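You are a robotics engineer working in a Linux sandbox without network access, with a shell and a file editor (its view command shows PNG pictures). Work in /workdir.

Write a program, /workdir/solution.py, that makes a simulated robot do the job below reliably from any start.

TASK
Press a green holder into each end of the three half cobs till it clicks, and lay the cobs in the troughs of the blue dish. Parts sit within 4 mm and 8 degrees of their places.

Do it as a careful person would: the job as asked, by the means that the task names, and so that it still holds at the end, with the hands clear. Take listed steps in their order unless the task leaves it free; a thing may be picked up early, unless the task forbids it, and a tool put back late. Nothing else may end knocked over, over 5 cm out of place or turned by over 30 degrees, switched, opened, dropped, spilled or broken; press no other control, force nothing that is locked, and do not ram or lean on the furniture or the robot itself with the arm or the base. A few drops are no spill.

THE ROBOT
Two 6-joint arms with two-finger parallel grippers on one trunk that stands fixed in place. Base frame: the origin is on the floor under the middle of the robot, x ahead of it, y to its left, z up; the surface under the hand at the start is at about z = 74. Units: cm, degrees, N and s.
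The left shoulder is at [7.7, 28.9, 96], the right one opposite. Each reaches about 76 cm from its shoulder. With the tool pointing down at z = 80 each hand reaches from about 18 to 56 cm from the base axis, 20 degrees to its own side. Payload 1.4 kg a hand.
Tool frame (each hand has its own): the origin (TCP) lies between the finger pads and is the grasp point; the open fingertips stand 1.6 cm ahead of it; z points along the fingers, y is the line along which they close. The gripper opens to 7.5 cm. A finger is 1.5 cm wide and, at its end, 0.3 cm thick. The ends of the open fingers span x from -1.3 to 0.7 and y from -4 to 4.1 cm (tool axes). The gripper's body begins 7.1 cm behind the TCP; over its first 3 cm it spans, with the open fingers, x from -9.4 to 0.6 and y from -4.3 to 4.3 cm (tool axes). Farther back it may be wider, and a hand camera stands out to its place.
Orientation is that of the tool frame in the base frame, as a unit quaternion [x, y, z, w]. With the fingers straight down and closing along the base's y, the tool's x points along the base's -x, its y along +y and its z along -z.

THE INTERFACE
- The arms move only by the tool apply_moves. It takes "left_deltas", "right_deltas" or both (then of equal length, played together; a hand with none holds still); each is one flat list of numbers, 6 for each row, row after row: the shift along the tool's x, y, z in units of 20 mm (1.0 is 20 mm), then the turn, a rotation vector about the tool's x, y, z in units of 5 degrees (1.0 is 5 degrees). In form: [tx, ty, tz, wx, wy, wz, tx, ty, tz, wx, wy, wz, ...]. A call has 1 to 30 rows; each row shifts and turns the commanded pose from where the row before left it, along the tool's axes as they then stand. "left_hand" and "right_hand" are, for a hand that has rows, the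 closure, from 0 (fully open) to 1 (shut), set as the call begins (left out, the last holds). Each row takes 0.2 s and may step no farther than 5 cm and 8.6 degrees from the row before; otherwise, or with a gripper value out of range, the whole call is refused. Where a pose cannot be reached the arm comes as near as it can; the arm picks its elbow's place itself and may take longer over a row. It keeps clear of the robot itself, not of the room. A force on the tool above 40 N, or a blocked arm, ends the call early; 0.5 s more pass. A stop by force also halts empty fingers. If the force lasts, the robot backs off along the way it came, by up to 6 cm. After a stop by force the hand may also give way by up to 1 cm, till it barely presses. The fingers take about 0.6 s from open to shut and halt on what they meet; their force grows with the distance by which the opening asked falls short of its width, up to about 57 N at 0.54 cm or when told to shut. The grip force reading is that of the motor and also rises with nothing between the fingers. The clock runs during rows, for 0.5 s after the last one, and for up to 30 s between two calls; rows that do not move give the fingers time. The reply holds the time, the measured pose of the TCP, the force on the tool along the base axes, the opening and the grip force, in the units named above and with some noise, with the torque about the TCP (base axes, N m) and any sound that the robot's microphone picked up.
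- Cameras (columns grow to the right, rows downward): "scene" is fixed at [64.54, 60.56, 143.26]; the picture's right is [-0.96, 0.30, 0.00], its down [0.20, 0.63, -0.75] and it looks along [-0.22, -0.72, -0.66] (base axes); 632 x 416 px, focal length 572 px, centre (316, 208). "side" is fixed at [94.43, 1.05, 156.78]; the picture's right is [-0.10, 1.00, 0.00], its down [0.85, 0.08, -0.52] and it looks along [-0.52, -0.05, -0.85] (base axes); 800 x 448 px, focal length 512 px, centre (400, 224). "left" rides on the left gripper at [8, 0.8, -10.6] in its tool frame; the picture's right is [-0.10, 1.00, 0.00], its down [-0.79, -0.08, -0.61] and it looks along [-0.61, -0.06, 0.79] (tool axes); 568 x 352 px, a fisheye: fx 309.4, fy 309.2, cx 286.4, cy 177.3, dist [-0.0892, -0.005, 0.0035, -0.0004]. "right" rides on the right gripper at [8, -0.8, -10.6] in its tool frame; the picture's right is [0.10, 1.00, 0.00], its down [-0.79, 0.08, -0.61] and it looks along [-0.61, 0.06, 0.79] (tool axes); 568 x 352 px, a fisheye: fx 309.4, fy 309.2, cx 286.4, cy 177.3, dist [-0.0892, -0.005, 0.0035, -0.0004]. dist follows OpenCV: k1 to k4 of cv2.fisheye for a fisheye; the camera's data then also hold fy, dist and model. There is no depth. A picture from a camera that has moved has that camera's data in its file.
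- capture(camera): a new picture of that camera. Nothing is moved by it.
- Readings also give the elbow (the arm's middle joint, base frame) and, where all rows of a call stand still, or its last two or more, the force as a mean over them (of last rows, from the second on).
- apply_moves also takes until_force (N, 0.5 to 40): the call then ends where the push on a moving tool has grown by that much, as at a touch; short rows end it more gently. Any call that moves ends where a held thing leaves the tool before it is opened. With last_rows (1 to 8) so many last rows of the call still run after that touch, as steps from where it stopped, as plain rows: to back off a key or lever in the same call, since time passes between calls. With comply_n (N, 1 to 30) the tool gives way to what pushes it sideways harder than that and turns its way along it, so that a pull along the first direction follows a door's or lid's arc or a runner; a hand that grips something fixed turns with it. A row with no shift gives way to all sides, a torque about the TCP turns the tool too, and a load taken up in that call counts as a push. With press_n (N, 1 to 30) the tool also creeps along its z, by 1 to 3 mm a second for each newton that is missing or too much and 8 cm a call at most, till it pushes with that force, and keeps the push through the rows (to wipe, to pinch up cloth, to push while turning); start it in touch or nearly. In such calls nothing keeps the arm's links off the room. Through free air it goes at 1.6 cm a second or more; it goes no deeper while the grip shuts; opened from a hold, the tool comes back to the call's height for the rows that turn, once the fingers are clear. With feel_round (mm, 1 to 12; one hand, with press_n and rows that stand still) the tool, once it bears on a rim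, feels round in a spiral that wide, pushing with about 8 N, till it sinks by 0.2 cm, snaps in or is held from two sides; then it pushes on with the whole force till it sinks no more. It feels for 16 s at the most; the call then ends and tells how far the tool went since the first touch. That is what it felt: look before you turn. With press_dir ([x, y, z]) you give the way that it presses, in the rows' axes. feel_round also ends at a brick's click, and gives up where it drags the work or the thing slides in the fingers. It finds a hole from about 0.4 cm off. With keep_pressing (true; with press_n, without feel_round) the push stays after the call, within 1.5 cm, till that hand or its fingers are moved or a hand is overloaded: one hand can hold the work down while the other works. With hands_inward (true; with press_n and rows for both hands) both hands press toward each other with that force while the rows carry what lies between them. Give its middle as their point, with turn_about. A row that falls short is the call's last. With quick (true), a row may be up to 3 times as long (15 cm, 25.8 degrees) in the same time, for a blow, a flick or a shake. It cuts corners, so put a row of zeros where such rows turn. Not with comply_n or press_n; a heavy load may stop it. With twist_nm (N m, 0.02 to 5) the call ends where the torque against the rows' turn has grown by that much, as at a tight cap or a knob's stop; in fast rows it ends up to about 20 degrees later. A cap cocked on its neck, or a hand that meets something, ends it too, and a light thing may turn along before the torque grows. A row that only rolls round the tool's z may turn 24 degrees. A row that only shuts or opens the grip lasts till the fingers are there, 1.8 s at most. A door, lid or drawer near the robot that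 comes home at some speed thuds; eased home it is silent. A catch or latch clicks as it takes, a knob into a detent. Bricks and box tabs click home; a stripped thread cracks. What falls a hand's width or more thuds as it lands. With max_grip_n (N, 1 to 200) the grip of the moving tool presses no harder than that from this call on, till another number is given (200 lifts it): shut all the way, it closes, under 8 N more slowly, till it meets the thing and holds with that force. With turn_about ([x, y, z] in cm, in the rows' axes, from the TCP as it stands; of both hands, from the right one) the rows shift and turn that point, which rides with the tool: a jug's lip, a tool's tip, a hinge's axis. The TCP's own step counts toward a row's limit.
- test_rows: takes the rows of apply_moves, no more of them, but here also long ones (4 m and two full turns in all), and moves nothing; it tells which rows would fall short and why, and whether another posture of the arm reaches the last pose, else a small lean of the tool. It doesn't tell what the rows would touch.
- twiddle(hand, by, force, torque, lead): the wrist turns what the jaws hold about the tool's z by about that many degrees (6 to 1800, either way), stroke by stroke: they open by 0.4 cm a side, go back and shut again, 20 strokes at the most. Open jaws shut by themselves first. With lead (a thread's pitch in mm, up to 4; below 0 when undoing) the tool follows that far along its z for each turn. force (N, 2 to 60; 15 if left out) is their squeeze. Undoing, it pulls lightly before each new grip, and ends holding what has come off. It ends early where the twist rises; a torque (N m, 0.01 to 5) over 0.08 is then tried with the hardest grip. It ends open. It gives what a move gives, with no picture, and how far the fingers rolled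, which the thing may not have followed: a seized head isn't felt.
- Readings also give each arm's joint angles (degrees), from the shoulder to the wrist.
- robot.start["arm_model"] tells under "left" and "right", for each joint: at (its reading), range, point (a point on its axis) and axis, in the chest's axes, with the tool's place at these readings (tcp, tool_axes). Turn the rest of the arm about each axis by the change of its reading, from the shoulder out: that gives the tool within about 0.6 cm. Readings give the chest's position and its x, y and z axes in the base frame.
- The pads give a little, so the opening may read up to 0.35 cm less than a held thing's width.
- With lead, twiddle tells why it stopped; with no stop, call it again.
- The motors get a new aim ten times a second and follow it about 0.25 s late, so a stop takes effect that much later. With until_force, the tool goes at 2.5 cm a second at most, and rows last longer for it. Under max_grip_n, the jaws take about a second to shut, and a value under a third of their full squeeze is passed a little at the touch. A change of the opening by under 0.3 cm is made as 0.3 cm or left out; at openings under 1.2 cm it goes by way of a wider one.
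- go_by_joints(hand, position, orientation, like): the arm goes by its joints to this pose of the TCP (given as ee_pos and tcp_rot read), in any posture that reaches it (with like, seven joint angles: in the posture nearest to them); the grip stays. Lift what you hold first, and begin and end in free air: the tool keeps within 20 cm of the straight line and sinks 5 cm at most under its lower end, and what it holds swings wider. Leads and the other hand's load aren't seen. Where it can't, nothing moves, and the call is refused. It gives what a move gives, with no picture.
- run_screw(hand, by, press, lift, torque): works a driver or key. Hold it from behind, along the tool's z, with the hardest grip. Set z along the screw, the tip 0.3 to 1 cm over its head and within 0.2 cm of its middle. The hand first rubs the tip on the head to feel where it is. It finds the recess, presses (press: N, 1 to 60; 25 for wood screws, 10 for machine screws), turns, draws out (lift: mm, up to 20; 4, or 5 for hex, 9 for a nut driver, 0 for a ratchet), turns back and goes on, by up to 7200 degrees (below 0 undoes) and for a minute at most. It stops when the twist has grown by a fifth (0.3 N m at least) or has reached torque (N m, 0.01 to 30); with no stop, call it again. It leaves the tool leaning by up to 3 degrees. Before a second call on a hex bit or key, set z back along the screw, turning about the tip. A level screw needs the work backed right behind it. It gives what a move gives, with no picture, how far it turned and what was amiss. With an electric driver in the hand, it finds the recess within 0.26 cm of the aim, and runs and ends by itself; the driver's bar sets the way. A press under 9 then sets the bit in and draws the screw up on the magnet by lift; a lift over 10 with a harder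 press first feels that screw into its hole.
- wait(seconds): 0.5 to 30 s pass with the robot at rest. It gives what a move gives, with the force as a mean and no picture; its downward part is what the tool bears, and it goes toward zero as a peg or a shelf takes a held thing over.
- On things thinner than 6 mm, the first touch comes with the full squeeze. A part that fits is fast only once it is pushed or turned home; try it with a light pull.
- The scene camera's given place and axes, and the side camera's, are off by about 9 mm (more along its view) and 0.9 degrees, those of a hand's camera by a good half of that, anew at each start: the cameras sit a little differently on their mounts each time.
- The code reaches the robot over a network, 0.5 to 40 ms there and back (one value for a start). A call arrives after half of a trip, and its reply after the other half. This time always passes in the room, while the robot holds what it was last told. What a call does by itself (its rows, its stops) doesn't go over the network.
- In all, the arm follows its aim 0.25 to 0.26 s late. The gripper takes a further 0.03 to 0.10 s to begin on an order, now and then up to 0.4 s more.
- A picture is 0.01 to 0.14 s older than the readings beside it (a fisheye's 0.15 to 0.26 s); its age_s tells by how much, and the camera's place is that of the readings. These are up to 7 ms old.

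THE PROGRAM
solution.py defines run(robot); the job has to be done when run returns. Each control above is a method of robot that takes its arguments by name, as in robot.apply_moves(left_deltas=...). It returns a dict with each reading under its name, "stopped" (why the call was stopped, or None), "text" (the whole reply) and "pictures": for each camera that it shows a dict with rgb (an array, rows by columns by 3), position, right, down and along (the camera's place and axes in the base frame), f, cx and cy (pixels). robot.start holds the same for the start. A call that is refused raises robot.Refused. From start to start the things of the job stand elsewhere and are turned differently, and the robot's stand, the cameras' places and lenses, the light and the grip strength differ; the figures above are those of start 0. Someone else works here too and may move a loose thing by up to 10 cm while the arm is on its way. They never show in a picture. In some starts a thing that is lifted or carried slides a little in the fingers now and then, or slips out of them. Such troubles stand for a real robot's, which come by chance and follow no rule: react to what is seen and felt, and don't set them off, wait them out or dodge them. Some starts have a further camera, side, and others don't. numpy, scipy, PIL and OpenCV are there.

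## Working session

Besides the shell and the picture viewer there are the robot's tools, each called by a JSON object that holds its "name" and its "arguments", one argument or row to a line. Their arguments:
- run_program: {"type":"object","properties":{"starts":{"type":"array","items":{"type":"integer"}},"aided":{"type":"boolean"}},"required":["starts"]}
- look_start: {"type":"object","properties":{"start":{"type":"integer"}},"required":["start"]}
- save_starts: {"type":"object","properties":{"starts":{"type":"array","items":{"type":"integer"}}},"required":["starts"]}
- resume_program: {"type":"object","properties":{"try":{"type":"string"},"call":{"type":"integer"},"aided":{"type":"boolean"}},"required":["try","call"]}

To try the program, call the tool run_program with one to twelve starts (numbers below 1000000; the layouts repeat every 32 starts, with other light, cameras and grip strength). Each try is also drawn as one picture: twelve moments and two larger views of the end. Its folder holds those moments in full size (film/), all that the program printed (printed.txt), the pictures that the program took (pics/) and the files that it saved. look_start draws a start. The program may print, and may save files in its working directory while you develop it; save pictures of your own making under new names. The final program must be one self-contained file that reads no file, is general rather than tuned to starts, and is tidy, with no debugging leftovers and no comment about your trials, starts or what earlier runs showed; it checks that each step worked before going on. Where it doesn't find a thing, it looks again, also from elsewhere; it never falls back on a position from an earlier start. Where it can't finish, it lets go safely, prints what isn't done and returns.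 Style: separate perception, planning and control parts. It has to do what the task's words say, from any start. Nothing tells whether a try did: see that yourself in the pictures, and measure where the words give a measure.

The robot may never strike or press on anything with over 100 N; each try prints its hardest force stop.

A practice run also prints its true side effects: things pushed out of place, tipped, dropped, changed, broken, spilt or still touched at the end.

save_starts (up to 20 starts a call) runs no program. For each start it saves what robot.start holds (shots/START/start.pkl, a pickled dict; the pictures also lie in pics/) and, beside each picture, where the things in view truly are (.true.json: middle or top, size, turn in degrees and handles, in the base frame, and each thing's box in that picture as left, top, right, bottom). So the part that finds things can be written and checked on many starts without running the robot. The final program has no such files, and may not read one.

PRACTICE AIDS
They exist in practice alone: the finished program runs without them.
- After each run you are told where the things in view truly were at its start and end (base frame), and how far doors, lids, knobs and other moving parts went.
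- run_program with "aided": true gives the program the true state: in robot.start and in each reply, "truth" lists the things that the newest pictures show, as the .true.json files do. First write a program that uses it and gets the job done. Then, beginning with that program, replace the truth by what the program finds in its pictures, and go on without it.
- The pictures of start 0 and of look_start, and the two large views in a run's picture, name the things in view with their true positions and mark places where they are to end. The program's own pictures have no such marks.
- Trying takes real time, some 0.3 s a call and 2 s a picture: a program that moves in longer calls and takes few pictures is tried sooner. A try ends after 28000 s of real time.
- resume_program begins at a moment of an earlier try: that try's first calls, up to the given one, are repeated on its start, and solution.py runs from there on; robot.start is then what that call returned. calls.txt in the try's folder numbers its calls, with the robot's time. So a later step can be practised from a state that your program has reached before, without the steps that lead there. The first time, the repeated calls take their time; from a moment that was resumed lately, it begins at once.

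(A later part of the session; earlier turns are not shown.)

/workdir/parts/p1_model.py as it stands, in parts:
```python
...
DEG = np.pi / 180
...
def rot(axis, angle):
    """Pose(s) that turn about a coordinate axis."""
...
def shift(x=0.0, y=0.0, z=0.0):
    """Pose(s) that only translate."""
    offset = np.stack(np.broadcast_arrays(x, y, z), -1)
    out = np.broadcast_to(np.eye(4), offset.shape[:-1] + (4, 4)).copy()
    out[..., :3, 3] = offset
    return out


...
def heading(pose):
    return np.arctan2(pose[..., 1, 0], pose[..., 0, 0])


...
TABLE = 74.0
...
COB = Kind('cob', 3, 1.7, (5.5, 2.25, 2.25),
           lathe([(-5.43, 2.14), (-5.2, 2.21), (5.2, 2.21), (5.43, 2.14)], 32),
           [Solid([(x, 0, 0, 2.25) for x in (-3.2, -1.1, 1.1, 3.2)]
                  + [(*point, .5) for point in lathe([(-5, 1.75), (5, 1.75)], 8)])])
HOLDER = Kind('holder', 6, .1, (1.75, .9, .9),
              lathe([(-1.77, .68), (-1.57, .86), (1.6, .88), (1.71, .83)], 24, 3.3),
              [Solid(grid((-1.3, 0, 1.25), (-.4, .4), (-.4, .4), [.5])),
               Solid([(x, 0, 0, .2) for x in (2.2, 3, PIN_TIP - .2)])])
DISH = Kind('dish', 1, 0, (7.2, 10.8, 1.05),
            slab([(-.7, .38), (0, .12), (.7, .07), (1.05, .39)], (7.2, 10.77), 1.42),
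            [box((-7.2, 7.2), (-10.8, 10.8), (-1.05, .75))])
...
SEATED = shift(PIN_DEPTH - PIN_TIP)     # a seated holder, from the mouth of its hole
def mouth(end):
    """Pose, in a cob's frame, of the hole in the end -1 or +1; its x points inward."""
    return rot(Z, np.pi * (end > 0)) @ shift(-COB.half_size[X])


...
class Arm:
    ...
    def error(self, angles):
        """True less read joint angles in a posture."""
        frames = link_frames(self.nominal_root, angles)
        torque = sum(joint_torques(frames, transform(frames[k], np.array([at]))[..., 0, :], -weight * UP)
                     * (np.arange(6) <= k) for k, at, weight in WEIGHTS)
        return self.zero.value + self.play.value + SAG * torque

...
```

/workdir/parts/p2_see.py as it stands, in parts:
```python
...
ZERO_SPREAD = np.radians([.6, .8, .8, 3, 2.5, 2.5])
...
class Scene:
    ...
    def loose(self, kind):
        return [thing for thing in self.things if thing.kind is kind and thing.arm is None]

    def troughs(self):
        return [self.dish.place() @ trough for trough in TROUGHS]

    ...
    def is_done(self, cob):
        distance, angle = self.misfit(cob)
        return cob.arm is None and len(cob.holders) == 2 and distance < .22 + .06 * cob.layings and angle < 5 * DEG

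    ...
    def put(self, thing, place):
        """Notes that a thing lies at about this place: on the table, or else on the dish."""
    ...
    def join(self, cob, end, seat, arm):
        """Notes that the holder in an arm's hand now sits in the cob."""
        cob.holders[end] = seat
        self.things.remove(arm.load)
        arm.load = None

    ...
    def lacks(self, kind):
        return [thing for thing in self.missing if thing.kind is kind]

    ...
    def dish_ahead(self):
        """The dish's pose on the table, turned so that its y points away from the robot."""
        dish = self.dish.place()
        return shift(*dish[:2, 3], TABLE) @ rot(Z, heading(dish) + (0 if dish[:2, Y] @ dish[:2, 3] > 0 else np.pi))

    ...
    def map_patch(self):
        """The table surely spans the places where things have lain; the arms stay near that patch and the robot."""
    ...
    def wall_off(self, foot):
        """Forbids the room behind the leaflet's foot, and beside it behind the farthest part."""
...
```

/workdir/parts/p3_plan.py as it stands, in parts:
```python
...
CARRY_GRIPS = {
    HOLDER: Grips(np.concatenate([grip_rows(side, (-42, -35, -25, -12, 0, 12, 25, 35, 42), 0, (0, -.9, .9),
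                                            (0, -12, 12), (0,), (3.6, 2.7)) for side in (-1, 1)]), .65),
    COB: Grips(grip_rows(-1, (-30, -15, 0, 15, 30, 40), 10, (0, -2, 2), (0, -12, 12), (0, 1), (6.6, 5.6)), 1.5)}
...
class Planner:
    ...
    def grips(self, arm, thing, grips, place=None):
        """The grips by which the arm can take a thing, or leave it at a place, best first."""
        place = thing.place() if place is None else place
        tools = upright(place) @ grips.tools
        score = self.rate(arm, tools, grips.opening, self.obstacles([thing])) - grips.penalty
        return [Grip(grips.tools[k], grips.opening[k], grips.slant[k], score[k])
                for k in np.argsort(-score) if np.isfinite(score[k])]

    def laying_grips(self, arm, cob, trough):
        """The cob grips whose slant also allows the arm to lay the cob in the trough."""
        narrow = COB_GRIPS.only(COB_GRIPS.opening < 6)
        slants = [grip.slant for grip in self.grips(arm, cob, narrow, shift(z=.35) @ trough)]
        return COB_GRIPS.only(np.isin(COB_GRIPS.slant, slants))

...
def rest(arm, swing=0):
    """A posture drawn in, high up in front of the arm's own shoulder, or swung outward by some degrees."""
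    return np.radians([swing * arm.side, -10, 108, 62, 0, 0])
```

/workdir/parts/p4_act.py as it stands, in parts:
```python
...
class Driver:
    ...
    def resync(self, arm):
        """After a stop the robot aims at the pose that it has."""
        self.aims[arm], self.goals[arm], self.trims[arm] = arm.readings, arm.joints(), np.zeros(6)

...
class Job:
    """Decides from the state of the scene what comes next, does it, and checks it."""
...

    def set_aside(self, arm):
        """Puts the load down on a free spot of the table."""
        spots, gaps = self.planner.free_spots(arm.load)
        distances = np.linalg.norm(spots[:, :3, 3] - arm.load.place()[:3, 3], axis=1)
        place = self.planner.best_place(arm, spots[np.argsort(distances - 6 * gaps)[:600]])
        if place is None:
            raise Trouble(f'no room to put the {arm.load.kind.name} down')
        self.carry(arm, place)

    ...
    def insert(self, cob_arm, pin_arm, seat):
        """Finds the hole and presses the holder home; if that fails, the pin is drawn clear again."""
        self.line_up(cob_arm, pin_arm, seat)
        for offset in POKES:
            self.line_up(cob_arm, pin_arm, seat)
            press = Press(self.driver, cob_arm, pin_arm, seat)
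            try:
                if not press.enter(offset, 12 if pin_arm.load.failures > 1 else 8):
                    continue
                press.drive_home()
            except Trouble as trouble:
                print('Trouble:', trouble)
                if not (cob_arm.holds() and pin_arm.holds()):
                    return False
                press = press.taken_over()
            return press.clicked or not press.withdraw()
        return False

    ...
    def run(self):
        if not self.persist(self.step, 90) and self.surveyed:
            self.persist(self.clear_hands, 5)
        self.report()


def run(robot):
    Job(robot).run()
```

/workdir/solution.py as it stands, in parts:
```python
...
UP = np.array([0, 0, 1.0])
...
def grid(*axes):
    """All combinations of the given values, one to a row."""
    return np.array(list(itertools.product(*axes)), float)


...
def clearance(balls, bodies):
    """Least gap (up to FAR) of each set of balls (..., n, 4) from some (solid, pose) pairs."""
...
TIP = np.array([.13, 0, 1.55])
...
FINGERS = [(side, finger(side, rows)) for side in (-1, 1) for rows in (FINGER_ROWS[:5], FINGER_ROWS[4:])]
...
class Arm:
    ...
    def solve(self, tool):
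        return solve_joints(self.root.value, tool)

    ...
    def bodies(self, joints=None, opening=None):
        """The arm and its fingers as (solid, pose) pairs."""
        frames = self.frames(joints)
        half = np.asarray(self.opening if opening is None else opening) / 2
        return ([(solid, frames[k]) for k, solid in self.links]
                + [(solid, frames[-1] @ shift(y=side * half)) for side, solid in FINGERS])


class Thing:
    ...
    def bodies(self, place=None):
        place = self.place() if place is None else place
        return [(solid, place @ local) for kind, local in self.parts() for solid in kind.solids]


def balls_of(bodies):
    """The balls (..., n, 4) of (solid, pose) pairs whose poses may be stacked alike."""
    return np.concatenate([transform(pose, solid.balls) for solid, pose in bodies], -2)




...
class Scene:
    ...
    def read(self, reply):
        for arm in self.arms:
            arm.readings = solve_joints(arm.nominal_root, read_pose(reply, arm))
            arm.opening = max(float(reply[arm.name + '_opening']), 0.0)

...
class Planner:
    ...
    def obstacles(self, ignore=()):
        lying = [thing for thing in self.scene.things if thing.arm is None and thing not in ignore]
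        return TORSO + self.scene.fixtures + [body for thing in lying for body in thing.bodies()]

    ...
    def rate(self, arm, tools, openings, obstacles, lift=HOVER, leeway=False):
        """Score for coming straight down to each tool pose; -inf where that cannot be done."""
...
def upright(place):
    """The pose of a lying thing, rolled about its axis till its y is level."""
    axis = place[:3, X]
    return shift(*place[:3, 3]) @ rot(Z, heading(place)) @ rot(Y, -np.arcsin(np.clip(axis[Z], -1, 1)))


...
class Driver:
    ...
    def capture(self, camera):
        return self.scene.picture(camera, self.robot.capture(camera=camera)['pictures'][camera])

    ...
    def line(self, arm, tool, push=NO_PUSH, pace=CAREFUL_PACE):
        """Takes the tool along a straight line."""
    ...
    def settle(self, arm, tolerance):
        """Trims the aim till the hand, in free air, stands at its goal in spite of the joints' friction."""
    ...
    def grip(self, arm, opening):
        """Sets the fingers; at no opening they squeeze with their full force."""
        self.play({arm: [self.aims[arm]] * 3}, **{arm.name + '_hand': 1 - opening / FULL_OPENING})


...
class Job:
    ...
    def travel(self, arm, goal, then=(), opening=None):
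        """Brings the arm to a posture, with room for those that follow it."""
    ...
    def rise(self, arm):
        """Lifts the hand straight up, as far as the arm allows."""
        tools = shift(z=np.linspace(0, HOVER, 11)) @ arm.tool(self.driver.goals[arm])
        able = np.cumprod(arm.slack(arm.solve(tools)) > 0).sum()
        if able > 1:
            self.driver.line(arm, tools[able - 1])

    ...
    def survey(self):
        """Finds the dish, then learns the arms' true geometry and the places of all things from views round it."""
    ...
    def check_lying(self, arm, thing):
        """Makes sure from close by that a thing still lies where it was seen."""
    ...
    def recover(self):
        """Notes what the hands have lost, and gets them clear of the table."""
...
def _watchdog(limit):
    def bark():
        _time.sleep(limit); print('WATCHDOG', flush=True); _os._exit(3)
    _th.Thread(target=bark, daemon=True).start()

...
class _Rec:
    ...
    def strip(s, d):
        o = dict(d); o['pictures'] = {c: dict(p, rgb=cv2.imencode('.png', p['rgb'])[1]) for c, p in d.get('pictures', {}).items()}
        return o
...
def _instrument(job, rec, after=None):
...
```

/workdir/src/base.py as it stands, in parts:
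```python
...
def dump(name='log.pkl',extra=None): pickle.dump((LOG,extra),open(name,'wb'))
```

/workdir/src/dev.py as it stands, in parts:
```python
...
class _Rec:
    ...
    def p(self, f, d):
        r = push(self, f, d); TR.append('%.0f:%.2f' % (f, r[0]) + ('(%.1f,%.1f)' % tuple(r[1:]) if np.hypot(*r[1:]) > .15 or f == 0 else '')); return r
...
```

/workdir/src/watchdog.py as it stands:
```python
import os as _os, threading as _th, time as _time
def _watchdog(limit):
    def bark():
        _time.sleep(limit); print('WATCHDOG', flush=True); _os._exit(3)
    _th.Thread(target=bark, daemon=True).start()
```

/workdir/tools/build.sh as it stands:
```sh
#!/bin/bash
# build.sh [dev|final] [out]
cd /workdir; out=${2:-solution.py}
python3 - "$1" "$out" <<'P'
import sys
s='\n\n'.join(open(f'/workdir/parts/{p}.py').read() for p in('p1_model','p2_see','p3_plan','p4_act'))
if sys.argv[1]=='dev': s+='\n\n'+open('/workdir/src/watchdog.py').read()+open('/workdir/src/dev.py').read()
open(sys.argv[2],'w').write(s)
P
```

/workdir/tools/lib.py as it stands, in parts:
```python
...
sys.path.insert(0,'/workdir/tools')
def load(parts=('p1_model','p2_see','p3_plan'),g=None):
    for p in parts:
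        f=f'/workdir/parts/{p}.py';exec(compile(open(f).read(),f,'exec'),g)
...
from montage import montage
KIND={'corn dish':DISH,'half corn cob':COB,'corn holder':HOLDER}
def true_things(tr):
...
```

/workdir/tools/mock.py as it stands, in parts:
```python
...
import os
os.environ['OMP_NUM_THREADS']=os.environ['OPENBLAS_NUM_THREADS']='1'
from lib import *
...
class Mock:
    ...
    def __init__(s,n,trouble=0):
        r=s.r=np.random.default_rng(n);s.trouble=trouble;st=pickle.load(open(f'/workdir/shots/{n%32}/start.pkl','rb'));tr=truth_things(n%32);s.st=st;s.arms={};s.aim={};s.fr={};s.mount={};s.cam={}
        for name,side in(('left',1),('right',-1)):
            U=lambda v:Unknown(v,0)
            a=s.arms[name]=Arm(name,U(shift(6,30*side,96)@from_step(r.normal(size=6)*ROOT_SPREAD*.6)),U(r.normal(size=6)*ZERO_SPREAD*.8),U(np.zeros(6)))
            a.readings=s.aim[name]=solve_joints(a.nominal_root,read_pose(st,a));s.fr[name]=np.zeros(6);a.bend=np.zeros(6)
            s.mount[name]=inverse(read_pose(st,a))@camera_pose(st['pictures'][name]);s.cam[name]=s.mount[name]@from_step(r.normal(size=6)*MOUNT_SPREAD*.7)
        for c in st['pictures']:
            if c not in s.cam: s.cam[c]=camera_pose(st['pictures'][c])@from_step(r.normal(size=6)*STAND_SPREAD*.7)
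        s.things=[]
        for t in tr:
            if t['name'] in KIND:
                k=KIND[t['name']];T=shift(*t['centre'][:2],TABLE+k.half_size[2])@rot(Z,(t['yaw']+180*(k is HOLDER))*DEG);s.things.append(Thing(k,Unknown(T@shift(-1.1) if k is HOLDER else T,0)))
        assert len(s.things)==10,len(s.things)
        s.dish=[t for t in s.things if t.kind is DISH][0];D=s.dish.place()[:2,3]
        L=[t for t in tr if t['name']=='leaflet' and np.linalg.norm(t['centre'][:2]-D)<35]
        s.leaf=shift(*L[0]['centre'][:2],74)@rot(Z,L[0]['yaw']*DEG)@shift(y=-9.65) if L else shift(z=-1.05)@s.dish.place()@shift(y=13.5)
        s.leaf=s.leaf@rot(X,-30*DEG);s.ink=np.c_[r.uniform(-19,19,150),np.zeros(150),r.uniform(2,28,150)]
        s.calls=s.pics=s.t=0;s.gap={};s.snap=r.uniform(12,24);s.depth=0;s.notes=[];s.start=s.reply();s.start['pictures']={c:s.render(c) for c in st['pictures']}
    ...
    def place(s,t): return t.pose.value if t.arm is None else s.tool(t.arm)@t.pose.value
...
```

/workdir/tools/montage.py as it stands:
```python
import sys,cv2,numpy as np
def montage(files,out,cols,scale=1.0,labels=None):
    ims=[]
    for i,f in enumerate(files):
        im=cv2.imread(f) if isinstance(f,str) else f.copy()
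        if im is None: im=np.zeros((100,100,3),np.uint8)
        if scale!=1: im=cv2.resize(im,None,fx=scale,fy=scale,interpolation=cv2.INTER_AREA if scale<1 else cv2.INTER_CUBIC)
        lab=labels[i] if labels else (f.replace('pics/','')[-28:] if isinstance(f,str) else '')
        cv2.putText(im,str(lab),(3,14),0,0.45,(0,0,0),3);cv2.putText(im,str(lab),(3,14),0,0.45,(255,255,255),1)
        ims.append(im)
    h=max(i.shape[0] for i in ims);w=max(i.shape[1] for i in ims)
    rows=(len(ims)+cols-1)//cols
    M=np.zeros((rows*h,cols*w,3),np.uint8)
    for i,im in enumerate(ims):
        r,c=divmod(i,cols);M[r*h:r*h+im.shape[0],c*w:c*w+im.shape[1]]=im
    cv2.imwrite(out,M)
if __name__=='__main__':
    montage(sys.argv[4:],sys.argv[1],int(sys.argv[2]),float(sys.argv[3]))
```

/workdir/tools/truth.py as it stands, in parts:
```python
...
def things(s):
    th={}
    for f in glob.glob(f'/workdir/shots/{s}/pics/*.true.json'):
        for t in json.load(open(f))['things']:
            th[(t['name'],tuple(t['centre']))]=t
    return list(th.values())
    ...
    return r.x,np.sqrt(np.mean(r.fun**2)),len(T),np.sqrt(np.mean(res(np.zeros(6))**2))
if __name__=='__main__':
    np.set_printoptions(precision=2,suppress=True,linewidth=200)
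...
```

```bash
cd /workdir && cat > tools/quick.py <<'E'
"""Planning only: perfect perception and control.  quick.py N.. [-v] [-m (real meetings)] [-jK (jitter seed)]"""
import os
os.environ['OMP_NUM_THREADS']=os.environ['OPENBLAS_NUM_THREADS']='1'
from lib import *
load(('p1_model','p2_see','p3_plan','p4_act'),globals());cv2.setNumThreads(1)
from truth import things as truth_things
KIND={'corn dish':DISH,'half corn cob':COB,'corn holder':HOLDER}
f=lambda t:'%s%s%s@%.0f'%(t.kind.name[0],len(t.holders) or '',t.place()[:2,3].round(1),heading(t.place())/DEG)
def build(n,jit=0):
    st=pickle.load(open(f'/workdir/shots/{n%32}/start.pkl','rb'));job=Job(type('R',(),dict(start=st))());sc=job.scene;tr=truth_things(n%32);r=job.r=np.random.default_rng(n+100*jit)
    J=shift(*r.normal(size=2)*.5) if jit else np.eye(4)
    for k in(DISH,COB,HOLDER):
        for t in tr:
            if KIND.get(t['name']) is k:
                T=J@shift(*t['centre'][:2],TABLE+k.half_size[2])@rot(Z,(t['yaw']+180*(k is HOLDER))*DEG);th=sc.lacks(k)[0];sc.missing.remove(th);sc.things.append(th);sc.put(th,T@shift(-1.1) if k is HOLDER else T)
    assert not sc.missing
    if jit:
        for a in sc.arms: a.zero.value=r.normal(size=6)*ZERO_SPREAD
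    D=sc.dish.place()[:2,3];L=[t for t in tr if t['name']=='leaflet' and np.linalg.norm(t['centre'][:2]-D)<35]
    sc.map_patch();sc.wall_off(J@shift(*L[0]['centre'][:2],74)@rot(Z,L[0]['yaw']*DEG)@shift(y=-9.65) if L else sc.dish_ahead()@shift(y=13.5))
    for a in sc.arms: a.readings=rest(a)-a.error(rest(a));job.driver.resync(a)
    job.surveyed=True;return job
def trial(n,jit=0,verbose=False,meet=False):
    import io,contextlib,traceback
    job=build(n,jit);sc,dr,r=job.scene,job.driver,job.r;log=[];t0=time.time()
    def play(corners,pace=0,**o):
        for a in corners:
            q=dr.goals[a]
            for _ in range(3): a.readings=q-a.error(a.readings)
            dr.aims[a]=a.readings
        for a in sc.arms:
            if a.name+'_hand' in o: a.opening=7.5*(1-o[a.name+'_hand'])
        return ''
    dr.play=play;job.check_lying=job.check_held=lambda *a:None;job.insert=lambda *a:True;dr.capture=sc.observe=lambda *a:None
    at=sc.attach
    def attach(t,a): a.opening=2*t.kind.half_size[1]-.08;at(t,a)
    sc.attach=attach
    def hunt():
        sc.things+=sc.missing;sc.missing=[]
    job.hunt=hunt
    drag=job.drag
    def d(h,*a):
        P=h.place();drag(h,*a);Q=h.place();s=r.uniform(.3,1);sc.put(h,shift(*(P+(Q-P)*s)[:3,3])@rot(Z,heading(P)+r.normal()*.4))
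    job.drag=d
    if not meet:
        def press(c,p): e=1 if -1 in c.load.holders else -1;sc.join(c.load,e,mouth(e)@SEATED,p);p.opening=3.2
        job.press=press
    for name in('take','press','lay','drag','set_aside','carry'):
        def wrap(fn,name):
            def g(*a,**k):
                log.append(name[:2]+''.join(x.name[0].upper() for x in a if isinstance(x,Arm))[:1]+''.join(x.kind.name[0] for x in a if isinstance(x,Thing)))
                if verbose: print(name,*[x.name if isinstance(x,Arm) else f(x) if isinstance(x,Thing) else 'slant%.0f sc%.1f'%(x.slant,x.score) if isinstance(x,Grip) else x[:2,3].round(1) if name=='carry' else '' for x in a],'%.0fs'%(time.time()-t0),flush=True)
                return fn(*a,**k)
            return g
        setattr(job,name,wrap(getattr(job,name),name))
    buf=io.StringIO()
    try:
        with contextlib.redirect_stdout(sys.stdout if verbose else buf): job.run()
    except Exception: traceback.print_exc()
    good=sum(sc.is_done(c) for c in sc.loose(COB))==3;T=[l.replace('Trouble: ','') for l in buf.getvalue().split('\n') if l.startswith('Tr')]
    print(n,'OK' if good else 'FAIL','%.0fs'%(time.time()-t0),{k:sum(l.startswith(k) and l.endswith(e) for l in log) for k,e in(('dr',''),('ca',''),('se',''))},'cobs',*[l[2] for l in log if l[:2]=='ta' and l[-1]=='c'],{x:T.count(x) for x in T},flush=True)
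    if not good: print('    ',*map(f,sc.things),flush=True)
    return job
if __name__=='__main__':
    jit=[int(a[2:]) for a in sys.argv if a[:2]=='-j']
    for n in [int(a) for a in sys.argv[1:] if a.isdigit()]: trial(n,*jit[:1],verbose='-v' in sys.argv,meet='-m' in sys.argv)
E
cd tools && timeout 500 python3 - <<'E'
from quick import *
for n in range(32):
    job=build(n);sc=job.scene;P=job.planner
    D=lambda T,a:np.linalg.norm(T[:2,3]-a.root.value[:2,3])
    cob=sc.loose(COB)[0]
    tr=['%s%.0f'%(''.join(a.name[0].upper() for a in sc.arms if len(P.laying_grips(a,cob,t).tools)) or '--',min(D(t,a) for a in sc.arms)) for t in sc.troughs()]
    far=[(t.kind.name[0],min(sc.arms,key=lambda a:D(t.place(),a))) + (t,) for t in sc.things[1:] if not any(P.grips(a,t,CARRY_GRIPS[t.kind]) for a in sc.arms)]
    out=[]
    for k,a,t in far:
        w=t.place()[:2,3]-a.root.value[:2,3];ang=(heading(t.place())-np.arctan2(w[1],w[0]))/DEG
        out.append('%s%s%.0f/%.0f%s'%(k,a.name[0].upper(),D(t.place(),a),(ang+180)%360-180,'' if k=='c' or P.drag(t,sc.arms) else '!'))
    print(n,sc.dish.place()[:2,3],*tr,'|',*out)
E
```

```text
0 [52.3 -9.2] R49 R51 R53 | hL64/115 hR73/37
1 [55.8 -0.6] LR52 R58 --61 | hL71/20
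2 [ 51.8 -11.7] R47 R49 R52 | hL64/89 hR71/13
3 [53.3 -4.4] LR52 R54 R56 | hL64/80
4 [54.1 -2. ] LR51 R56 R58 | hL64/71 hL70/61
5 [56.8 -1.6] LR53 R58 R60 | hL63/72 hL71/45
6 [ 54.2 -10.1] R49 R52 R56 | hL70/38
7 [53.3 -1.4] LR50 R55 R58 | hL65/66!
8 [53.2 -5.2] LR52 R53 R56 | hL64/64
9 [56.1 -1.9] LR53 R57 R60 | hR71/101
10 [53.4 -2.4] LR51 R55 R57 | hL67/68
11 [50.  -8.7] LR47 R49 R52 |
12 [49.4 -7. ] LR47 R49 R52 |
13 [38.  39.7] L27 L33 L40 |
14 [50.1 35.7] L38 L44 L51 |
15 [59.2 -6. ] R56 R58 --61 | hL70/110 hR72/26
16 [ 48.4 -10.1] LR45 R47 R50 | hL69/25
17 [52.4 -4.8] LR52 R53 R54 | hL71/35
18 [46.1 32.7] L34 L40 L47 |
19 [54.2 -3.1] LR52 R55 R57 | hL59/90 hR68/97 hL73/29
20 [61.6  6.3] L55 --60 --66 | hL63/74
21 [51.6 -3.7] LR50 R53 R55 | hL65/83
22 [46.3 39. ] L35 L41 L48 |
23 [ 53.7 -10.6] R49 R51 R54 | hR65/115 hR72/-15
24 [53.4 -5.3] LR52 R53 R56 | hL69/67
25 [55.4 -0.9] LR52 R57 R59 | hL66/84
26 [60.7  3.5] L55 --61 --65 | hL68/86 hL66/169 hL71/51
27 [57.3  1.6] LR53 R59 --61 | hL66/54
28 [56.2 -1.3] LR53 R58 --61 | hL64/78 hL70/55
29 [54.9 -3.3] LR53 R56 R58 | hL69/79
30 [51.3 -3. ] LR50 R53 R55 |
31 [40.5 43.1] L31 L37 L43 |
```

```bash
cd /workdir && cat > src/exp2.py <<'E'

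def true_holder(rec, place):
    T = [t for t in rec.last.get('truth', []) if t['name'] == 'corn holder']
    c = (place @ shift(1.1))[:3, 3]
    if not T: return None
    t = min(T, key=lambda t: np.linalg.norm(t['centre'] - c))
    return shift(*t['centre']) @ rot(Z, (t['yaw'] + 180) * DEG) @ shift(-1.1)


def lowest(arm, tools, opening):
    b = balls_of([(solid, tools @ shift(y=side * opening / 2)) for side, solid in FINGERS])
    return (b[..., Z] - b[..., 3]).min(-1)


def experiment(job, rec, holder, variant):
    sc, P, dr = job.scene, job.planner, job.driver
    arm = min(sc.arms, key=lambda a: np.linalg.norm(holder.place()[:2, 3] - a.root.value[:2, 3]))
    place = holder.place(); way = place[:2, 3] - arm.root.value[:2, 3]; az = np.arctan2(way[1], way[0]); out = rot(Z, az)[:3, X]
    rel = ((heading(place) - az) / DEG + 90) % 180 - 90
    obst = P.obstacles([holder])
    if variant == 'E' and abs(rel) < 35: variant = 'A'
    if variant == 'E':
        rows = grid((-1, 1), np.arange(-42, 43, 6), (-48, -42, -36, 36, 42, 48), (-12, 0, 12))
        side, slant, lean, skew = rows.T
        tools = upright(place) @ rot(Z, skew * DEG) @ rot(X, lean * DEG) @ rot(Y, -slant * DEG) @ rot(Z, np.pi * (side > 0)) @ rot(Y, np.pi) @ shift(*-TIP)
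        down = (upright(place) @ rot(Z, skew * DEG) @ rot(X, lean * DEG))[:, :3, Z] * -1
        opening = 3.0
        tools = shift(*(down * ((lowest(arm, tools, opening) - TABLE) / -down[:, Z])[:, None]).T) @ tools
        pen = abs(lean) / 30 + abs(skew) / 12 + abs(slant) / 60
        force = 2
    else:
        rows = grid(np.arange(42, 62, 3), (-15, 0, 15), (-112, -100, -90, 90, 100, 112))
        turns = rows * DEG
        ax = abs(np.cos(rel * DEG)); half = .9 * abs(np.sin(rel * DEG)) + 1.75 * ax
        beyond, height, force = {'A': (0, 1.8, 3), 'B': (.3, 1.8, 1), 'C': (min(half, 1.3) + .4, 1.2, 1.5), 'D': (half + 1.9, .35, 0)}[variant]
        tools = shift(*(place[:3, 3] + beyond * out)) @ rot(Z, az) @ rot(Y, np.pi - turns[:, 0]) @ rot(X, turns[:, 1]) @ rot(Z, turns[:, 2]) @ shift(*-TIP)
        opening = 0
        tools = shift(z=TABLE + height - lowest(arm, tools, 0)) @ tools
        pen = rows[:, 0] / 15 + abs(abs(rows[:, 2]) - 90) / 40 + abs(rows[:, 1]) / 30
    best = None
    for length, swerve in grid((8, 6, 4), (0, -20, 20)):
        pull = -length * rot(Z, az + swerve * DEG)[:3, X]
        steps = shift(*(np.linspace(0, 1, 5)[:, None] * pull).T)
        if clearance(balls_of(holder.bodies(steps @ place)), obst)[1:].min() < .5: continue
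        score = np.min([P.rate(arm, shift(z=.25) @ s @ tools, np.full(len(tools), opening), obst, 3) for s in steps[::2]], 0) - pen
        if np.isfinite(score.max()): best = np.argmax(score); break
    if best is None:
        print('EXP', variant, 'no plan D%.0f rel%.0f' % (np.linalg.norm(way), rel)); return
    tool = tools[best]
    job.travel(arm, arm.solve(shift(z=3) @ tool), [arm.solve(tool), arm.solve(shift(*pull) @ tool)], 3.5 if variant != 'E' else opening)
    job.check_lying(arm, holder)
    tool = shift(*(holder.place() - place)[:3, 3]) @ tool
    dr.grip(arm, opening)
    dr.line(arm, shift(z=.5 if variant != 'D' else 0) @ tool); dr.settle(arm, .1)
    T0 = T = true_holder(rec, holder.place()); off = T0[:3, 3] - holder.place()[:3, 3]
    res = []
    def note(tag=''):
        nonlocal T
        T = true_holder(rec, T); d = T[:3, 3] - T0[:3, 3]; u = pull / length
        res.append('%s(%.1f %.1f z%.1f a%.0f)' % (tag, d @ u, np.cross(u, d)[2], T[2, 3] - 74.9, ((heading(T) - heading(T0)) / DEG + 180) % 360 - 180))
    dr.line(arm, tool, push=-force * UP); note('h%.2f' % (lowest(arm, arm.tool(), arm.opening) - TABLE))
    if variant == 'E':
        dr.play({arm: [dr.aims[arm]] * 7}, **{arm.name + '_hand': 1, 'max_grip_n': 15}); note('w%.2f' % arm.opening)
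        dr.capture(arm.name)
        tool = shift(z=.3) @ tool; force = 0
    for k in range(2, int(length) + 1, 2):
        dr.line(arm, shift(*(pull * k / length)) @ tool, push=-force * UP); note('h%.1f' % (lowest(arm, arm.tool(), arm.opening) - TABLE))
    if variant == 'E':
        dr.line(arm, shift(*pull) @ shift(z=1.5) @ tool); note('lift w%.2f' % arm.opening)
        dr.line(arm, shift(*pull) @ tool); dr.play({arm: [dr.aims[arm]] * 7}, **{arm.name + '_hand': 1 - 3 / 7.5, 'max_grip_n': 200}); note('open')
    else:
        dr.line(arm, shift(*pull) @ tool)
    job.rise(arm); note('end')
    print('EXP', variant, arm.name[0], 'D%.0f rel%.0f' % (np.linalg.norm(way), rel), rows[best], 'len', length, swerve, *res)
    sc.put(holder, shift(*-off) @ T); dr.grip(arm, 3.5)
    job.check_lying(arm, holder)


def run(robot):
    _watchdog(1500)
    rec = _Rec(robot); job = Job(rec); _instrument(job, rec); sc = job.scene
    import contextlib
    with open('log.txt', 'w', buffering=1) as f, contextlib.redirect_stdout(f):
        try:
            job.survey()
            D = lambda t: min(np.linalg.norm(t.place()[:2, 3] - a.root.value[:2, 3]) for a in sc.arms)
            k = int(sc.dish.place()[0, 3] * 7)
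            for rnd in range(2):
                for h in sorted([h for h in sc.loose(HOLDER) if D(h) > 55 + 3 * rnd], key=D)[-3:]:
                    k += 1
                    try: experiment(job, rec, h, 'EAECEDB'[k % 7])
                    except Trouble as t:
                        print('Trouble', t); job.recover()
                        if sc.missing: job.hunt()
        except Exception: print('CRASH', _tb.format_exc())
    _pk.dump(rec.log, open('rec.pkl', 'wb'))
E
tools/build.sh dev && cat src/exp2.py >> solution.py && cd tools && timeout 300 python3 - <<'E'
# dry run of the experiment code on the quick stand-in
from quick import *
exec(open('/workdir/src/exp2.py').read().split('def run(')[0])
for n in (4,19,26):
    job=build(n);sc,dr=job.scene,job.driver
    def play(corners,pace=0,**o):
        for a in corners: a.readings=dr.goals[a]-a.error(dr.goals[a])
        return ''
    dr.play=play;job.check_lying=dr.capture=lambda *a:None;true_holder=lambda rec,p:p
    D = lambda t: min(np.linalg.norm(t.place()[:2, 3] - a.root.value[:2, 3]) for a in sc.arms)
    for h in sorted(sc.loose(HOLDER),key=D)[-3:]:
        for v in 'EAD':
            try:
                import io,contextlib
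                b=io.StringIO()
                with contextlib.redirect_stdout(b): experiment(job,None,h,v)
                print(n,b.getvalue()[:75].strip())
            except Trouble as t: print(n,v,t)
E
```

```text
4 EXP A l D63 rel-33 [ 42.   0. -90.] len 8.0 0.0 h-0.71(0.0 -0.0 z0.0 a0) h-
4 EXP A l D63 rel-33 [ 42.   0. -90.] len 8.0 0.0 h-0.71(0.0 -0.0 z0.0 a0) h-
4 D no free way for the left arm
4 EXP E l D64 rel71 [  1.  18. -36.   0.] len 8.0 0.0 h-1.32(0.0 -0.0 z0.0 a0
4 EXP A l D64 rel71 [ 42.   0. -90.] len 8.0 0.0 h-0.71(0.0 -0.0 z0.0 a0) h-0
4 D no free way for the left arm
4 EXP E no plan D70 rel61
4 EXP A no plan D70 rel61
4 EXP D no plan D70 rel61
19 EXP E l D59 rel-90 [  1.   0. -36.   0.] len 6.0 20.0 h-1.32(0.0 0.0 z0.0 a
19 EXP A l D59 rel-90 [42.  0. 90.] len 6.0 20.0 h-0.71(0.0 0.0 z0.0 a0) h-0.7
19 D no free way for the left arm
19 EXP E no plan D68 rel-83
19 EXP A no plan D68 rel-83
19 EXP D no plan D68 rel-83
19 EXP A l D73 rel29 [ 57.   0. -90.] len 8.0 0.0 h-1.35(0.0 -0.0 z0.0 a0) h-1
19 EXP A l D73 rel29 [ 57.   0. -90.] len 8.0 0.0 h-1.35(0.0 -0.0 z0.0 a0) h-1
19 EXP D no plan D73 rel29
26 EXP A l D66 rel-11 [ 42.   0. -90.] len 8.0 0.0 h-0.71(0.0 -0.0 z0.0 a0) h-
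26 EXP A l D66 rel-11 [ 42.   0. -90.] len 8.0 0.0 h-0.71(0.0 -0.0 z0.0 a0) h-
26 D no free way for the left arm
26 EXP E l D68 rel86 [  1.   0. -42.   0.] len 8.0 20.0 h-1.51(0.0 0.0 z0.0 a0
26 EXP A l D68 rel86 [ 42.   0. -90.] len 8.0 20.0 h-0.71(0.0 0.0 z0.0 a0) h-0
26 D no free way for the left arm
26 EXP E l D71 rel51 [ -1.  42. -36.   0.] len 8.0 0.0 h-1.33(0.0 -0.0 z0.0 a0
26 EXP A l D71 rel51 [ 51.   0. -90.] len 8.0 0.0 h-1.12(0.0 -0.0 z0.0 a0) h-1
26 D no free way for the left arm
```

```bash
cd /workdir && sed -i "s/^    job.travel(arm, arm.solve(shift(z=3) @ tool)/    dr.grip(arm, 3.0)\n&/; s/3.5 if variant != 'E' else opening)/3.0)/" src/exp2.py && tools/build.sh dev && cat src/exp2.py >> solution.py && python3 -c "import ast;ast.parse(open('solution.py').read())"
```

```text
(no output)
```

{"name": "run_program", "arguments": {
  "starts": [4,19,26,15,20,28],
  "aided": true
}}

```text
start 4: the program ran to its end; ended at 140 s after 84 calls; force stops 0; side effects: none; picture: runs/017_start4/film.png
truly, at the start (base frame, cm): corn dish middle [54.1, -2.0, 75.0], turned -136.0 degrees; half corn cob middle [57.1, 21.9, 76.2], turned -178.0 degrees; half corn cob middle [43.0, 10.9, 76.2], turned -141.0 degrees; half corn cob middle [26.0, -9.6, 76.2], turned 129.0 degrees; corn holder middle [68.5, 14.3, 74.9], turned -124.0 degrees; corn holder middle [64.5, 9.1, 74.9], turned -53.0 degrees; corn holder middle [72.1, 6.6, 74.9], turned -139.0 degrees; corn holder middle [37.5, -10.8, 74.9], turned -21.0 degrees; corn holder middle [37.6, -22.4, 74.9], turned 43.0 degrees; corn holder middle [47.0, -19.0, 74.9], turned 74.0 degrees; zigzag bamboo piece middle [27.8, -29.9, 75.0], turned -133.0 degrees; crooked bamboo piece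 middle [19.6, -20.4, 75.0], turned -45.0 degrees; tee bamboo piece middle [17.0, -32.2, 75.0], turned -47.0 degrees; thick bamboo piece middle [25.1, -40.4, 75.0], turned 41.0 degrees; hooked bamboo piece middle [10.5, -23.9, 75.0], turned -131.0 degrees; leaflet middle [67.5, -21.4, 87.3], turned -137.0 degrees
truly, at the end (base frame, cm): corn dish middle [54.1, -2.0, 75.0], turned -136.0 degrees; half corn cob middle [57.1, 21.9, 76.2], turned -178.0 degrees; half corn cob middle [43.0, 10.9, 76.2], turned -141.0 degrees; half corn cob middle [26.0, -9.6, 76.2], turned 129.0 degrees; corn holder middle [60.8, 16.4, 74.9], turned -124.0 degrees; corn holder middle [57.8, 11.3, 74.9], turned -47.0 degrees; corn holder middle [65.5, 9.3, 74.9], turned -142.0 degrees; corn holder middle [37.5, -10.8, 74.9], turned -21.0 degrees; corn holder middle [37.6, -22.4, 74.9], turned 43.0 degrees; corn holder middle [47.0, -19.0, 74.9], turned 74.0 degrees; zigzag bamboo piece middle [27.8, -29.9, 75.0], turned -133.0 degrees; thick bamboo piece middle [25.1, -40.4, 75.0], turned 41.0 degrees; leaflet middle [67.5, -21.4, 87.3], turned -137.0 degrees; crooked bamboo piece middle [19.6, -20.4, 75.0], turned -45.0 degrees; tee bamboo piece middle [17.0, -32.2, 75.0], turned -47.0 degrees; hooked bamboo piece middle [10.5, -23.9, 75.0], turned -131.0 degrees

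start 19: the program ran to its end; ended at 147 s after 85 calls; force stops 0; side effects: none; picture: runs/017_start19/film.png
truly, at the start (base frame, cm): corn dish middle [54.2, -3.1, 75.0], turned -136.0 degrees; half corn cob middle [55.1, 21.7, 76.2], turned 70.0 degrees; half corn cob middle [39.2, 6.5, 76.2], turned -160.0 degrees; half corn cob middle [28.7, -6.1, 76.2], turned 92.0 degrees; corn holder middle [62.9, 15.5, 74.9], turned -105.0 degrees; corn holder middle [66.9, -0.7, 74.9], turned -58.0 degrees; corn holder middle [76.2, 6.3, 74.9], turned -170.0 degrees; corn holder middle [41.6, -13.6, 74.9], turned -51.0 degrees; corn holder middle [35.7, -25.4, 74.9], turned 31.0 degrees; corn holder middle [48.4, -21.2, 74.9], turned 81.0 degrees; leaflet middle [26.6, -63.4, 87.3], turned -135.0 degrees; thick bamboo piece middle [25.1, -40.4, 75.0], turned 41.0 degrees; zigzag bamboo piece middle [27.8, -29.9, 75.0], turned -133.0 degrees; iron frame middle [11.0, -47.7, 74.9], turned -135.0 degrees; tee bamboo piece middle [17.0, -32.2, 75.0], turned -47.0 degrees; crooked bamboo piece middle [19.6, -20.4, 75.0], turned -45.0 degrees
truly, at the end (base frame, cm): corn dish middle [54.2, -3.1, 75.0], turned -136.0 degrees; half corn cob middle [55.3, 21.6, 76.3], turned 64.0 degrees; half corn cob middle [39.2, 6.5, 76.2], turned -160.0 degrees; half corn cob middle [28.7, -6.1, 76.2], turned 92.0 degrees; corn holder middle [62.2, 15.7, 75.1], turned -15.0 degrees; corn holder middle [66.9, -0.7, 74.9], turned -58.0 degrees; corn holder middle [70.2, 8.3, 74.9], turned -166.0 degrees; corn holder middle [41.6, -13.6, 74.9], turned -51.0 degrees; corn holder middle [35.7, -25.4, 74.9], turned 31.0 degrees; corn holder middle [48.4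, -21.2, 74.9], turned 81.0 degrees; zigzag bamboo piece middle [27.8, -29.9, 75.0], turned -133.0 degrees; thick bamboo piece middle [25.1, -40.4, 75.0], turned 41.0 degrees; leaflet middle [69.1, -21.0, 87.3], turned -135.0 degrees; tee bamboo piece middle [17.0, -32.2, 75.0], turned -47.0 degrees; crooked bamboo piece middle [19.6, -20.4, 75.0], turned -45.0 degrees; hooked bamboo piece middle [10.5, -23.9, 75.0], turned -131.0 degrees

start 26: the program ran to its end; ended at 180 s after 107 calls; force stops 0; side effects: none; picture: runs/017_start26/film.png
truly, at the start (base frame, cm): corn dish middle [60.7, 3.5, 75.0], turned -140.0 degrees; half corn cob middle [61.7, 26.1, 76.2], turned -155.0 degrees; half corn cob middle [48.4, 18.4, 76.2], turned -148.0 degrees; half corn cob middle [34.1, -2.4, 76.2], turned 44.0 degrees; corn holder middle [73.5, 22.1, 74.9], turned -102.0 degrees; corn holder middle [69.1, 16.1, 74.9], turned -24.0 degrees; corn holder middle [75.2, 9.8, 74.9], turned -146.0 degrees; corn holder middle [47.4, -5.4, 74.9], turned -30.0 degrees; corn holder middle [43.4, -19.8, 74.9], turned -5.0 degrees; corn holder middle [57.7, -10.9, 74.9], turned 88.0 degrees; leaflet middle [33.7, -56.3, 87.3], turned -135.0 degrees; thick bamboo piece middle [32.2, -33.3, 75.0], turned 41.0 degrees; iron frame middle [18.0, -40.7, 74.9], turned -135.0 degrees; tee bamboo piece middle [24.0, -25.2, 75.0], turned -47.0 degrees; notched bamboo piece middle [10.3, -54.4, 75.0], turned -42.0 degrees; zigzag bamboo piece middle [34.9, -22.8, 75.0], turned -133.0 degrees
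truly, at the end (base frame, cm): corn dish middle [60.4, 3.6, 75.0], turned -139.0 degrees; half corn cob middle [61.7, 26.1, 76.2], turned -155.0 degrees; half corn cob middle [48.4, 18.4, 76.2], turned -148.0 degrees; half corn cob middle [34.1, -2.4, 76.2], turned 44.0 degrees; corn holder middle [67.6, 23.0, 74.9], turned -88.0 degrees; corn holder middle [60.5, 17.8, 74.9], turned -23.0 degrees; corn holder middle [67.6, 12.4, 74.9], turned -140.0 degrees; corn holder middle [47.4, -5.4, 74.9], turned -30.0 degrees; corn holder middle [43.4, -19.8, 74.9], turned -5.0 degrees; corn holder middle [57.7, -10.9, 74.9], turned 88.0 degrees; thick bamboo piece middle [32.2, -33.3, 75.0], turned 41.0 degrees; zigzag bamboo piece middle [34.9, -22.8, 75.0], turned -133.0 degrees; tee bamboo piece middle [24.0, -25.2, 75.0], turned -47.0 degrees; crooked bamboo piece middle [26.7, -13.4, 75.0], turned -45.0 degrees; leaflet middle [33.7, -56.3, 87.3], turned -135.0 degrees; iron frame middle [18.0, -40.7, 74.9], turned -135.0 degrees

start 15: the program ran to its end; ended at 155 s after 98 calls; force stops 0; side effects: none; picture: runs/017_start15/film.png
truly, at the start (base frame, cm): corn dish middle [59.2, -6.0, 75.0], turned -133.0 degrees; half corn cob middle [60.4, 19.6, 76.2], turned -141.0 degrees; half corn cob middle [49.4, 8.8, 76.2], turned -150.0 degrees; half corn cob middle [33.0, -11.2, 76.2], turned -179.0 degrees; corn holder middle [73.2, 11.7, 74.9], turned -86.0 degrees; corn holder middle [66.0, 9.5, 74.9], turned -38.0 degrees; corn holder middle [72.9, -0.3, 74.9], turned -130.0 degrees; corn holder middle [42.3, -8.1, 74.9], turned -33.0 degrees; corn holder middle [42.8, -18.9, 74.9], turned 34.0 degrees; corn holder middle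 [53.4, -22.8, 74.9], turned 57.0 degrees; crooked bamboo piece middle [26.7, -20.4, 75.0], turned -45.0 degrees; zigzag bamboo piece middle [34.9, -29.9, 75.0], turned -133.0 degrees; hooked bamboo piece middle [17.5, -23.9, 75.0], turned -131.0 degrees; tee bamboo piece middle [24.0, -32.2, 75.0], turned -47.0 degrees; thick bamboo piece middle [32.2, -40.4, 75.0], turned 41.0 degrees; long bamboo piece middle [12.2, -33.2, 75.0], turned -132.0 degrees
truly, at the end (base frame, cm): corn dish middle [59.2, -6.0, 75.0], turned -133.0 degrees; half corn cob middle [60.4, 19.4, 76.3], turned -150.0 degrees; half corn cob middle [49.4, 8.8, 76.3], turned -150.0 degrees; half corn cob middle [33.0, -11.2, 76.2], turned -179.0 degrees; corn holder middle [75.8, 11.4, 74.9], turned -90.0 degrees; corn holder middle [58.4, 12.3, 74.9], turned -32.0 degrees; corn holder middle [72.9, -0.3, 74.9], turned -130.0 degrees; corn holder middle [42.3, -8.1, 74.9], turned -33.0 degrees; corn holder middle [42.8, -18.9, 74.9], turned 34.0 degrees; corn holder middle [53.4, -22.8, 74.9], turned 57.0 degrees; zigzag bamboo piece middle [34.9, -29.9, 75.0], turned -133.0 degrees; tee bamboo piece middle [24.0, -32.2, 75.0], turned -47.0 degrees; thick bamboo piece middle [32.2, -40.4, 75.0], turned 41.0 degrees; crooked bamboo piece middle [26.7, -20.4, 75.0], turned -45.0 degrees; hooked bamboo piece middle [17.5, -23.9, 75.0], turned -131.0 degrees; long bamboo piece middle [12.2, -33.2, 75.0], turned -132.0 degrees

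start 20: the program ran to its end; ended at 149 s after 90 calls; force stops 0; side effects: cob holder2 is still touched; picture: runs/017_start20/film.png
truly, at the start (base frame, cm): corn dish middle [61.6, 6.3, 75.0], turned -137.0 degrees; half corn cob middle [56.0, 25.5, 76.2], turned -104.0 degrees; half corn cob middle [45.1, 14.9, 76.2], turned -144.0 degrees; half corn cob middle [34.8, -0.4, 76.2], turned 25.0 degrees; corn holder middle [69.4, 24.3, 74.9], turned -112.0 degrees; corn holder middle [68.7, 14.3, 74.9], turned -39.0 degrees; corn holder middle [74.4, 18.9, 74.9], turned -167.0 degrees; corn holder middle [55.6, -9.5, 74.9], turned -18.0 degrees; corn holder middle [48.8, -6.7, 74.9], turned 48.0 degrees; corn holder middle [45.5, -16.1, 74.9], turned 46.0 degrees; leaflet middle [33.7, -56.3, 87.3], turned -135.0 degrees; thick bamboo piece middle [32.2, -33.3, 75.0], turned 41.0 degrees; iron frame middle [18.0, -40.7, 74.9], turned -135.0 degrees; tee bamboo piece middle [24.0, -25.2, 75.0], turned -47.0 degrees; zigzag bamboo piece middle [34.9, -22.8, 75.0], turned -133.0 degrees; notched bamboo piece middle [10.3, -54.4, 75.0], turned -42.0 degrees
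truly, at the end (base frame, cm): corn dish middle [61.6, 6.3, 75.0], turned -137.0 degrees; half corn cob middle [56.0, 25.5, 76.2], turned -104.0 degrees; half corn cob middle [45.1, 14.9, 76.2], turned -144.0 degrees; half corn cob middle [34.8, -0.4, 76.2], turned 25.0 degrees; corn holder middle [62.2, 25.2, 74.9], turned -117.0 degrees; corn holder middle [62.5, 18.3, 74.9], turned -37.0 degrees; corn holder middle [66.1, 23.3, 74.9], turned -100.0 degrees; corn holder middle [55.6, -9.5, 74.9], turned -18.0 degrees; corn holder middle [48.8, -6.7, 74.9], turned 48.0 degrees; corn holder middle [45.5, -16.1, 74.9], turned 46.0 degrees; thick bamboo piece middle [32.2, -33.3, 75.0], turned 41.0 degrees; zigzag bamboo piece middle [34.9, -22.8, 75.0], turned -133.0 degrees; tee bamboo piece middle [24.0, -25.2, 75.0], turned -47.0 degrees; crooked bamboo piece middle [26.7, -13.4, 75.0], turned -45.0 degrees; iron frame middle [18.0, -40.7, 74.9], turned -135.0 degrees; leaflet middle [33.7, -56.3, 87.3], turned -135.0 degrees

start 28: the program ran to its end; ended at 180 s after 117 calls; force stops 0; side effects: none; picture: runs/017_start28/film.png
truly, at the start (base frame, cm): corn dish middle [56.2, -1.3, 75.0], turned -129.0 degrees; half corn cob middle [57.1, 22.3, 76.2], turned 107.0 degrees; half corn cob middle [44.5, 13.3, 76.2], turned -128.0 degrees; half corn cob middle [31.3, -3.7, 76.2], turned 35.0 degrees; corn holder middle [69.5, 18.1, 74.9], turned -114.0 degrees; corn holder middle [64.2, 6.4, 74.9], turned -52.0 degrees; corn holder middle [74.8, 12.9, 74.9], turned -140.0 degrees; corn holder middle [45.9, -9.9, 74.9], turned -5.0 degrees; corn holder middle [39.6, -15.4, 74.9], turned 44.0 degrees; corn holder middle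 [45.3, -22.0, 74.9], turned 91.0 degrees; crooked bamboo piece middle [23.1, -16.9, 75.0], turned -45.0 degrees; hooked bamboo piece middle [14.0, -20.4, 75.0], turned -131.0 degrees; zigzag bamboo piece middle [31.3, -26.4, 75.0], turned -133.0 degrees; tee bamboo piece middle [20.5, -28.7, 75.0], turned -47.0 degrees; long bamboo piece middle [8.7, -29.6, 75.0], turned -132.0 degrees; thick bamboo piece middle [28.6, -36.8, 75.0], turned 41.0 degrees
truly, at the end (base frame, cm): corn dish middle [56.2, -1.3, 75.0], turned -129.0 degrees; half corn cob middle [55.0, 23.0, 76.3], turned 91.0 degrees; half corn cob middle [44.5, 13.3, 76.2], turned -128.0 degrees; half corn cob middle [31.3, -3.7, 76.2], turned 35.0 degrees; corn holder middle [64.9, 20.8, 74.9], turned -111.0 degrees; corn holder middle [59.1, 10.6, 74.9], turned -59.0 degrees; corn holder middle [61.1, 15.7, 74.9], turned -131.0 degrees; corn holder middle [45.9, -9.9, 74.9], turned -5.0 degrees; corn holder middle [39.6, -15.4, 74.9], turned 44.0 degrees; corn holder middle [45.3, -22.0, 74.9], turned 91.0 degrees; zigzag bamboo piece middle [31.3, -26.4, 75.0], turned -133.0 degrees; thick bamboo piece middle [28.6, -36.8, 75.0], turned 41.0 degrees; tee bamboo piece middle [20.5, -28.7, 75.0], turned -47.0 degrees; crooked bamboo piece middle [23.1, -16.9, 75.0], turned -45.0 degrees; hooked bamboo piece middle [14.0, -20.4, 75.0], turned -131.0 degrees; leaflet middle [30.2, -59.9, 87.3], turned -135.0 degrees
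```

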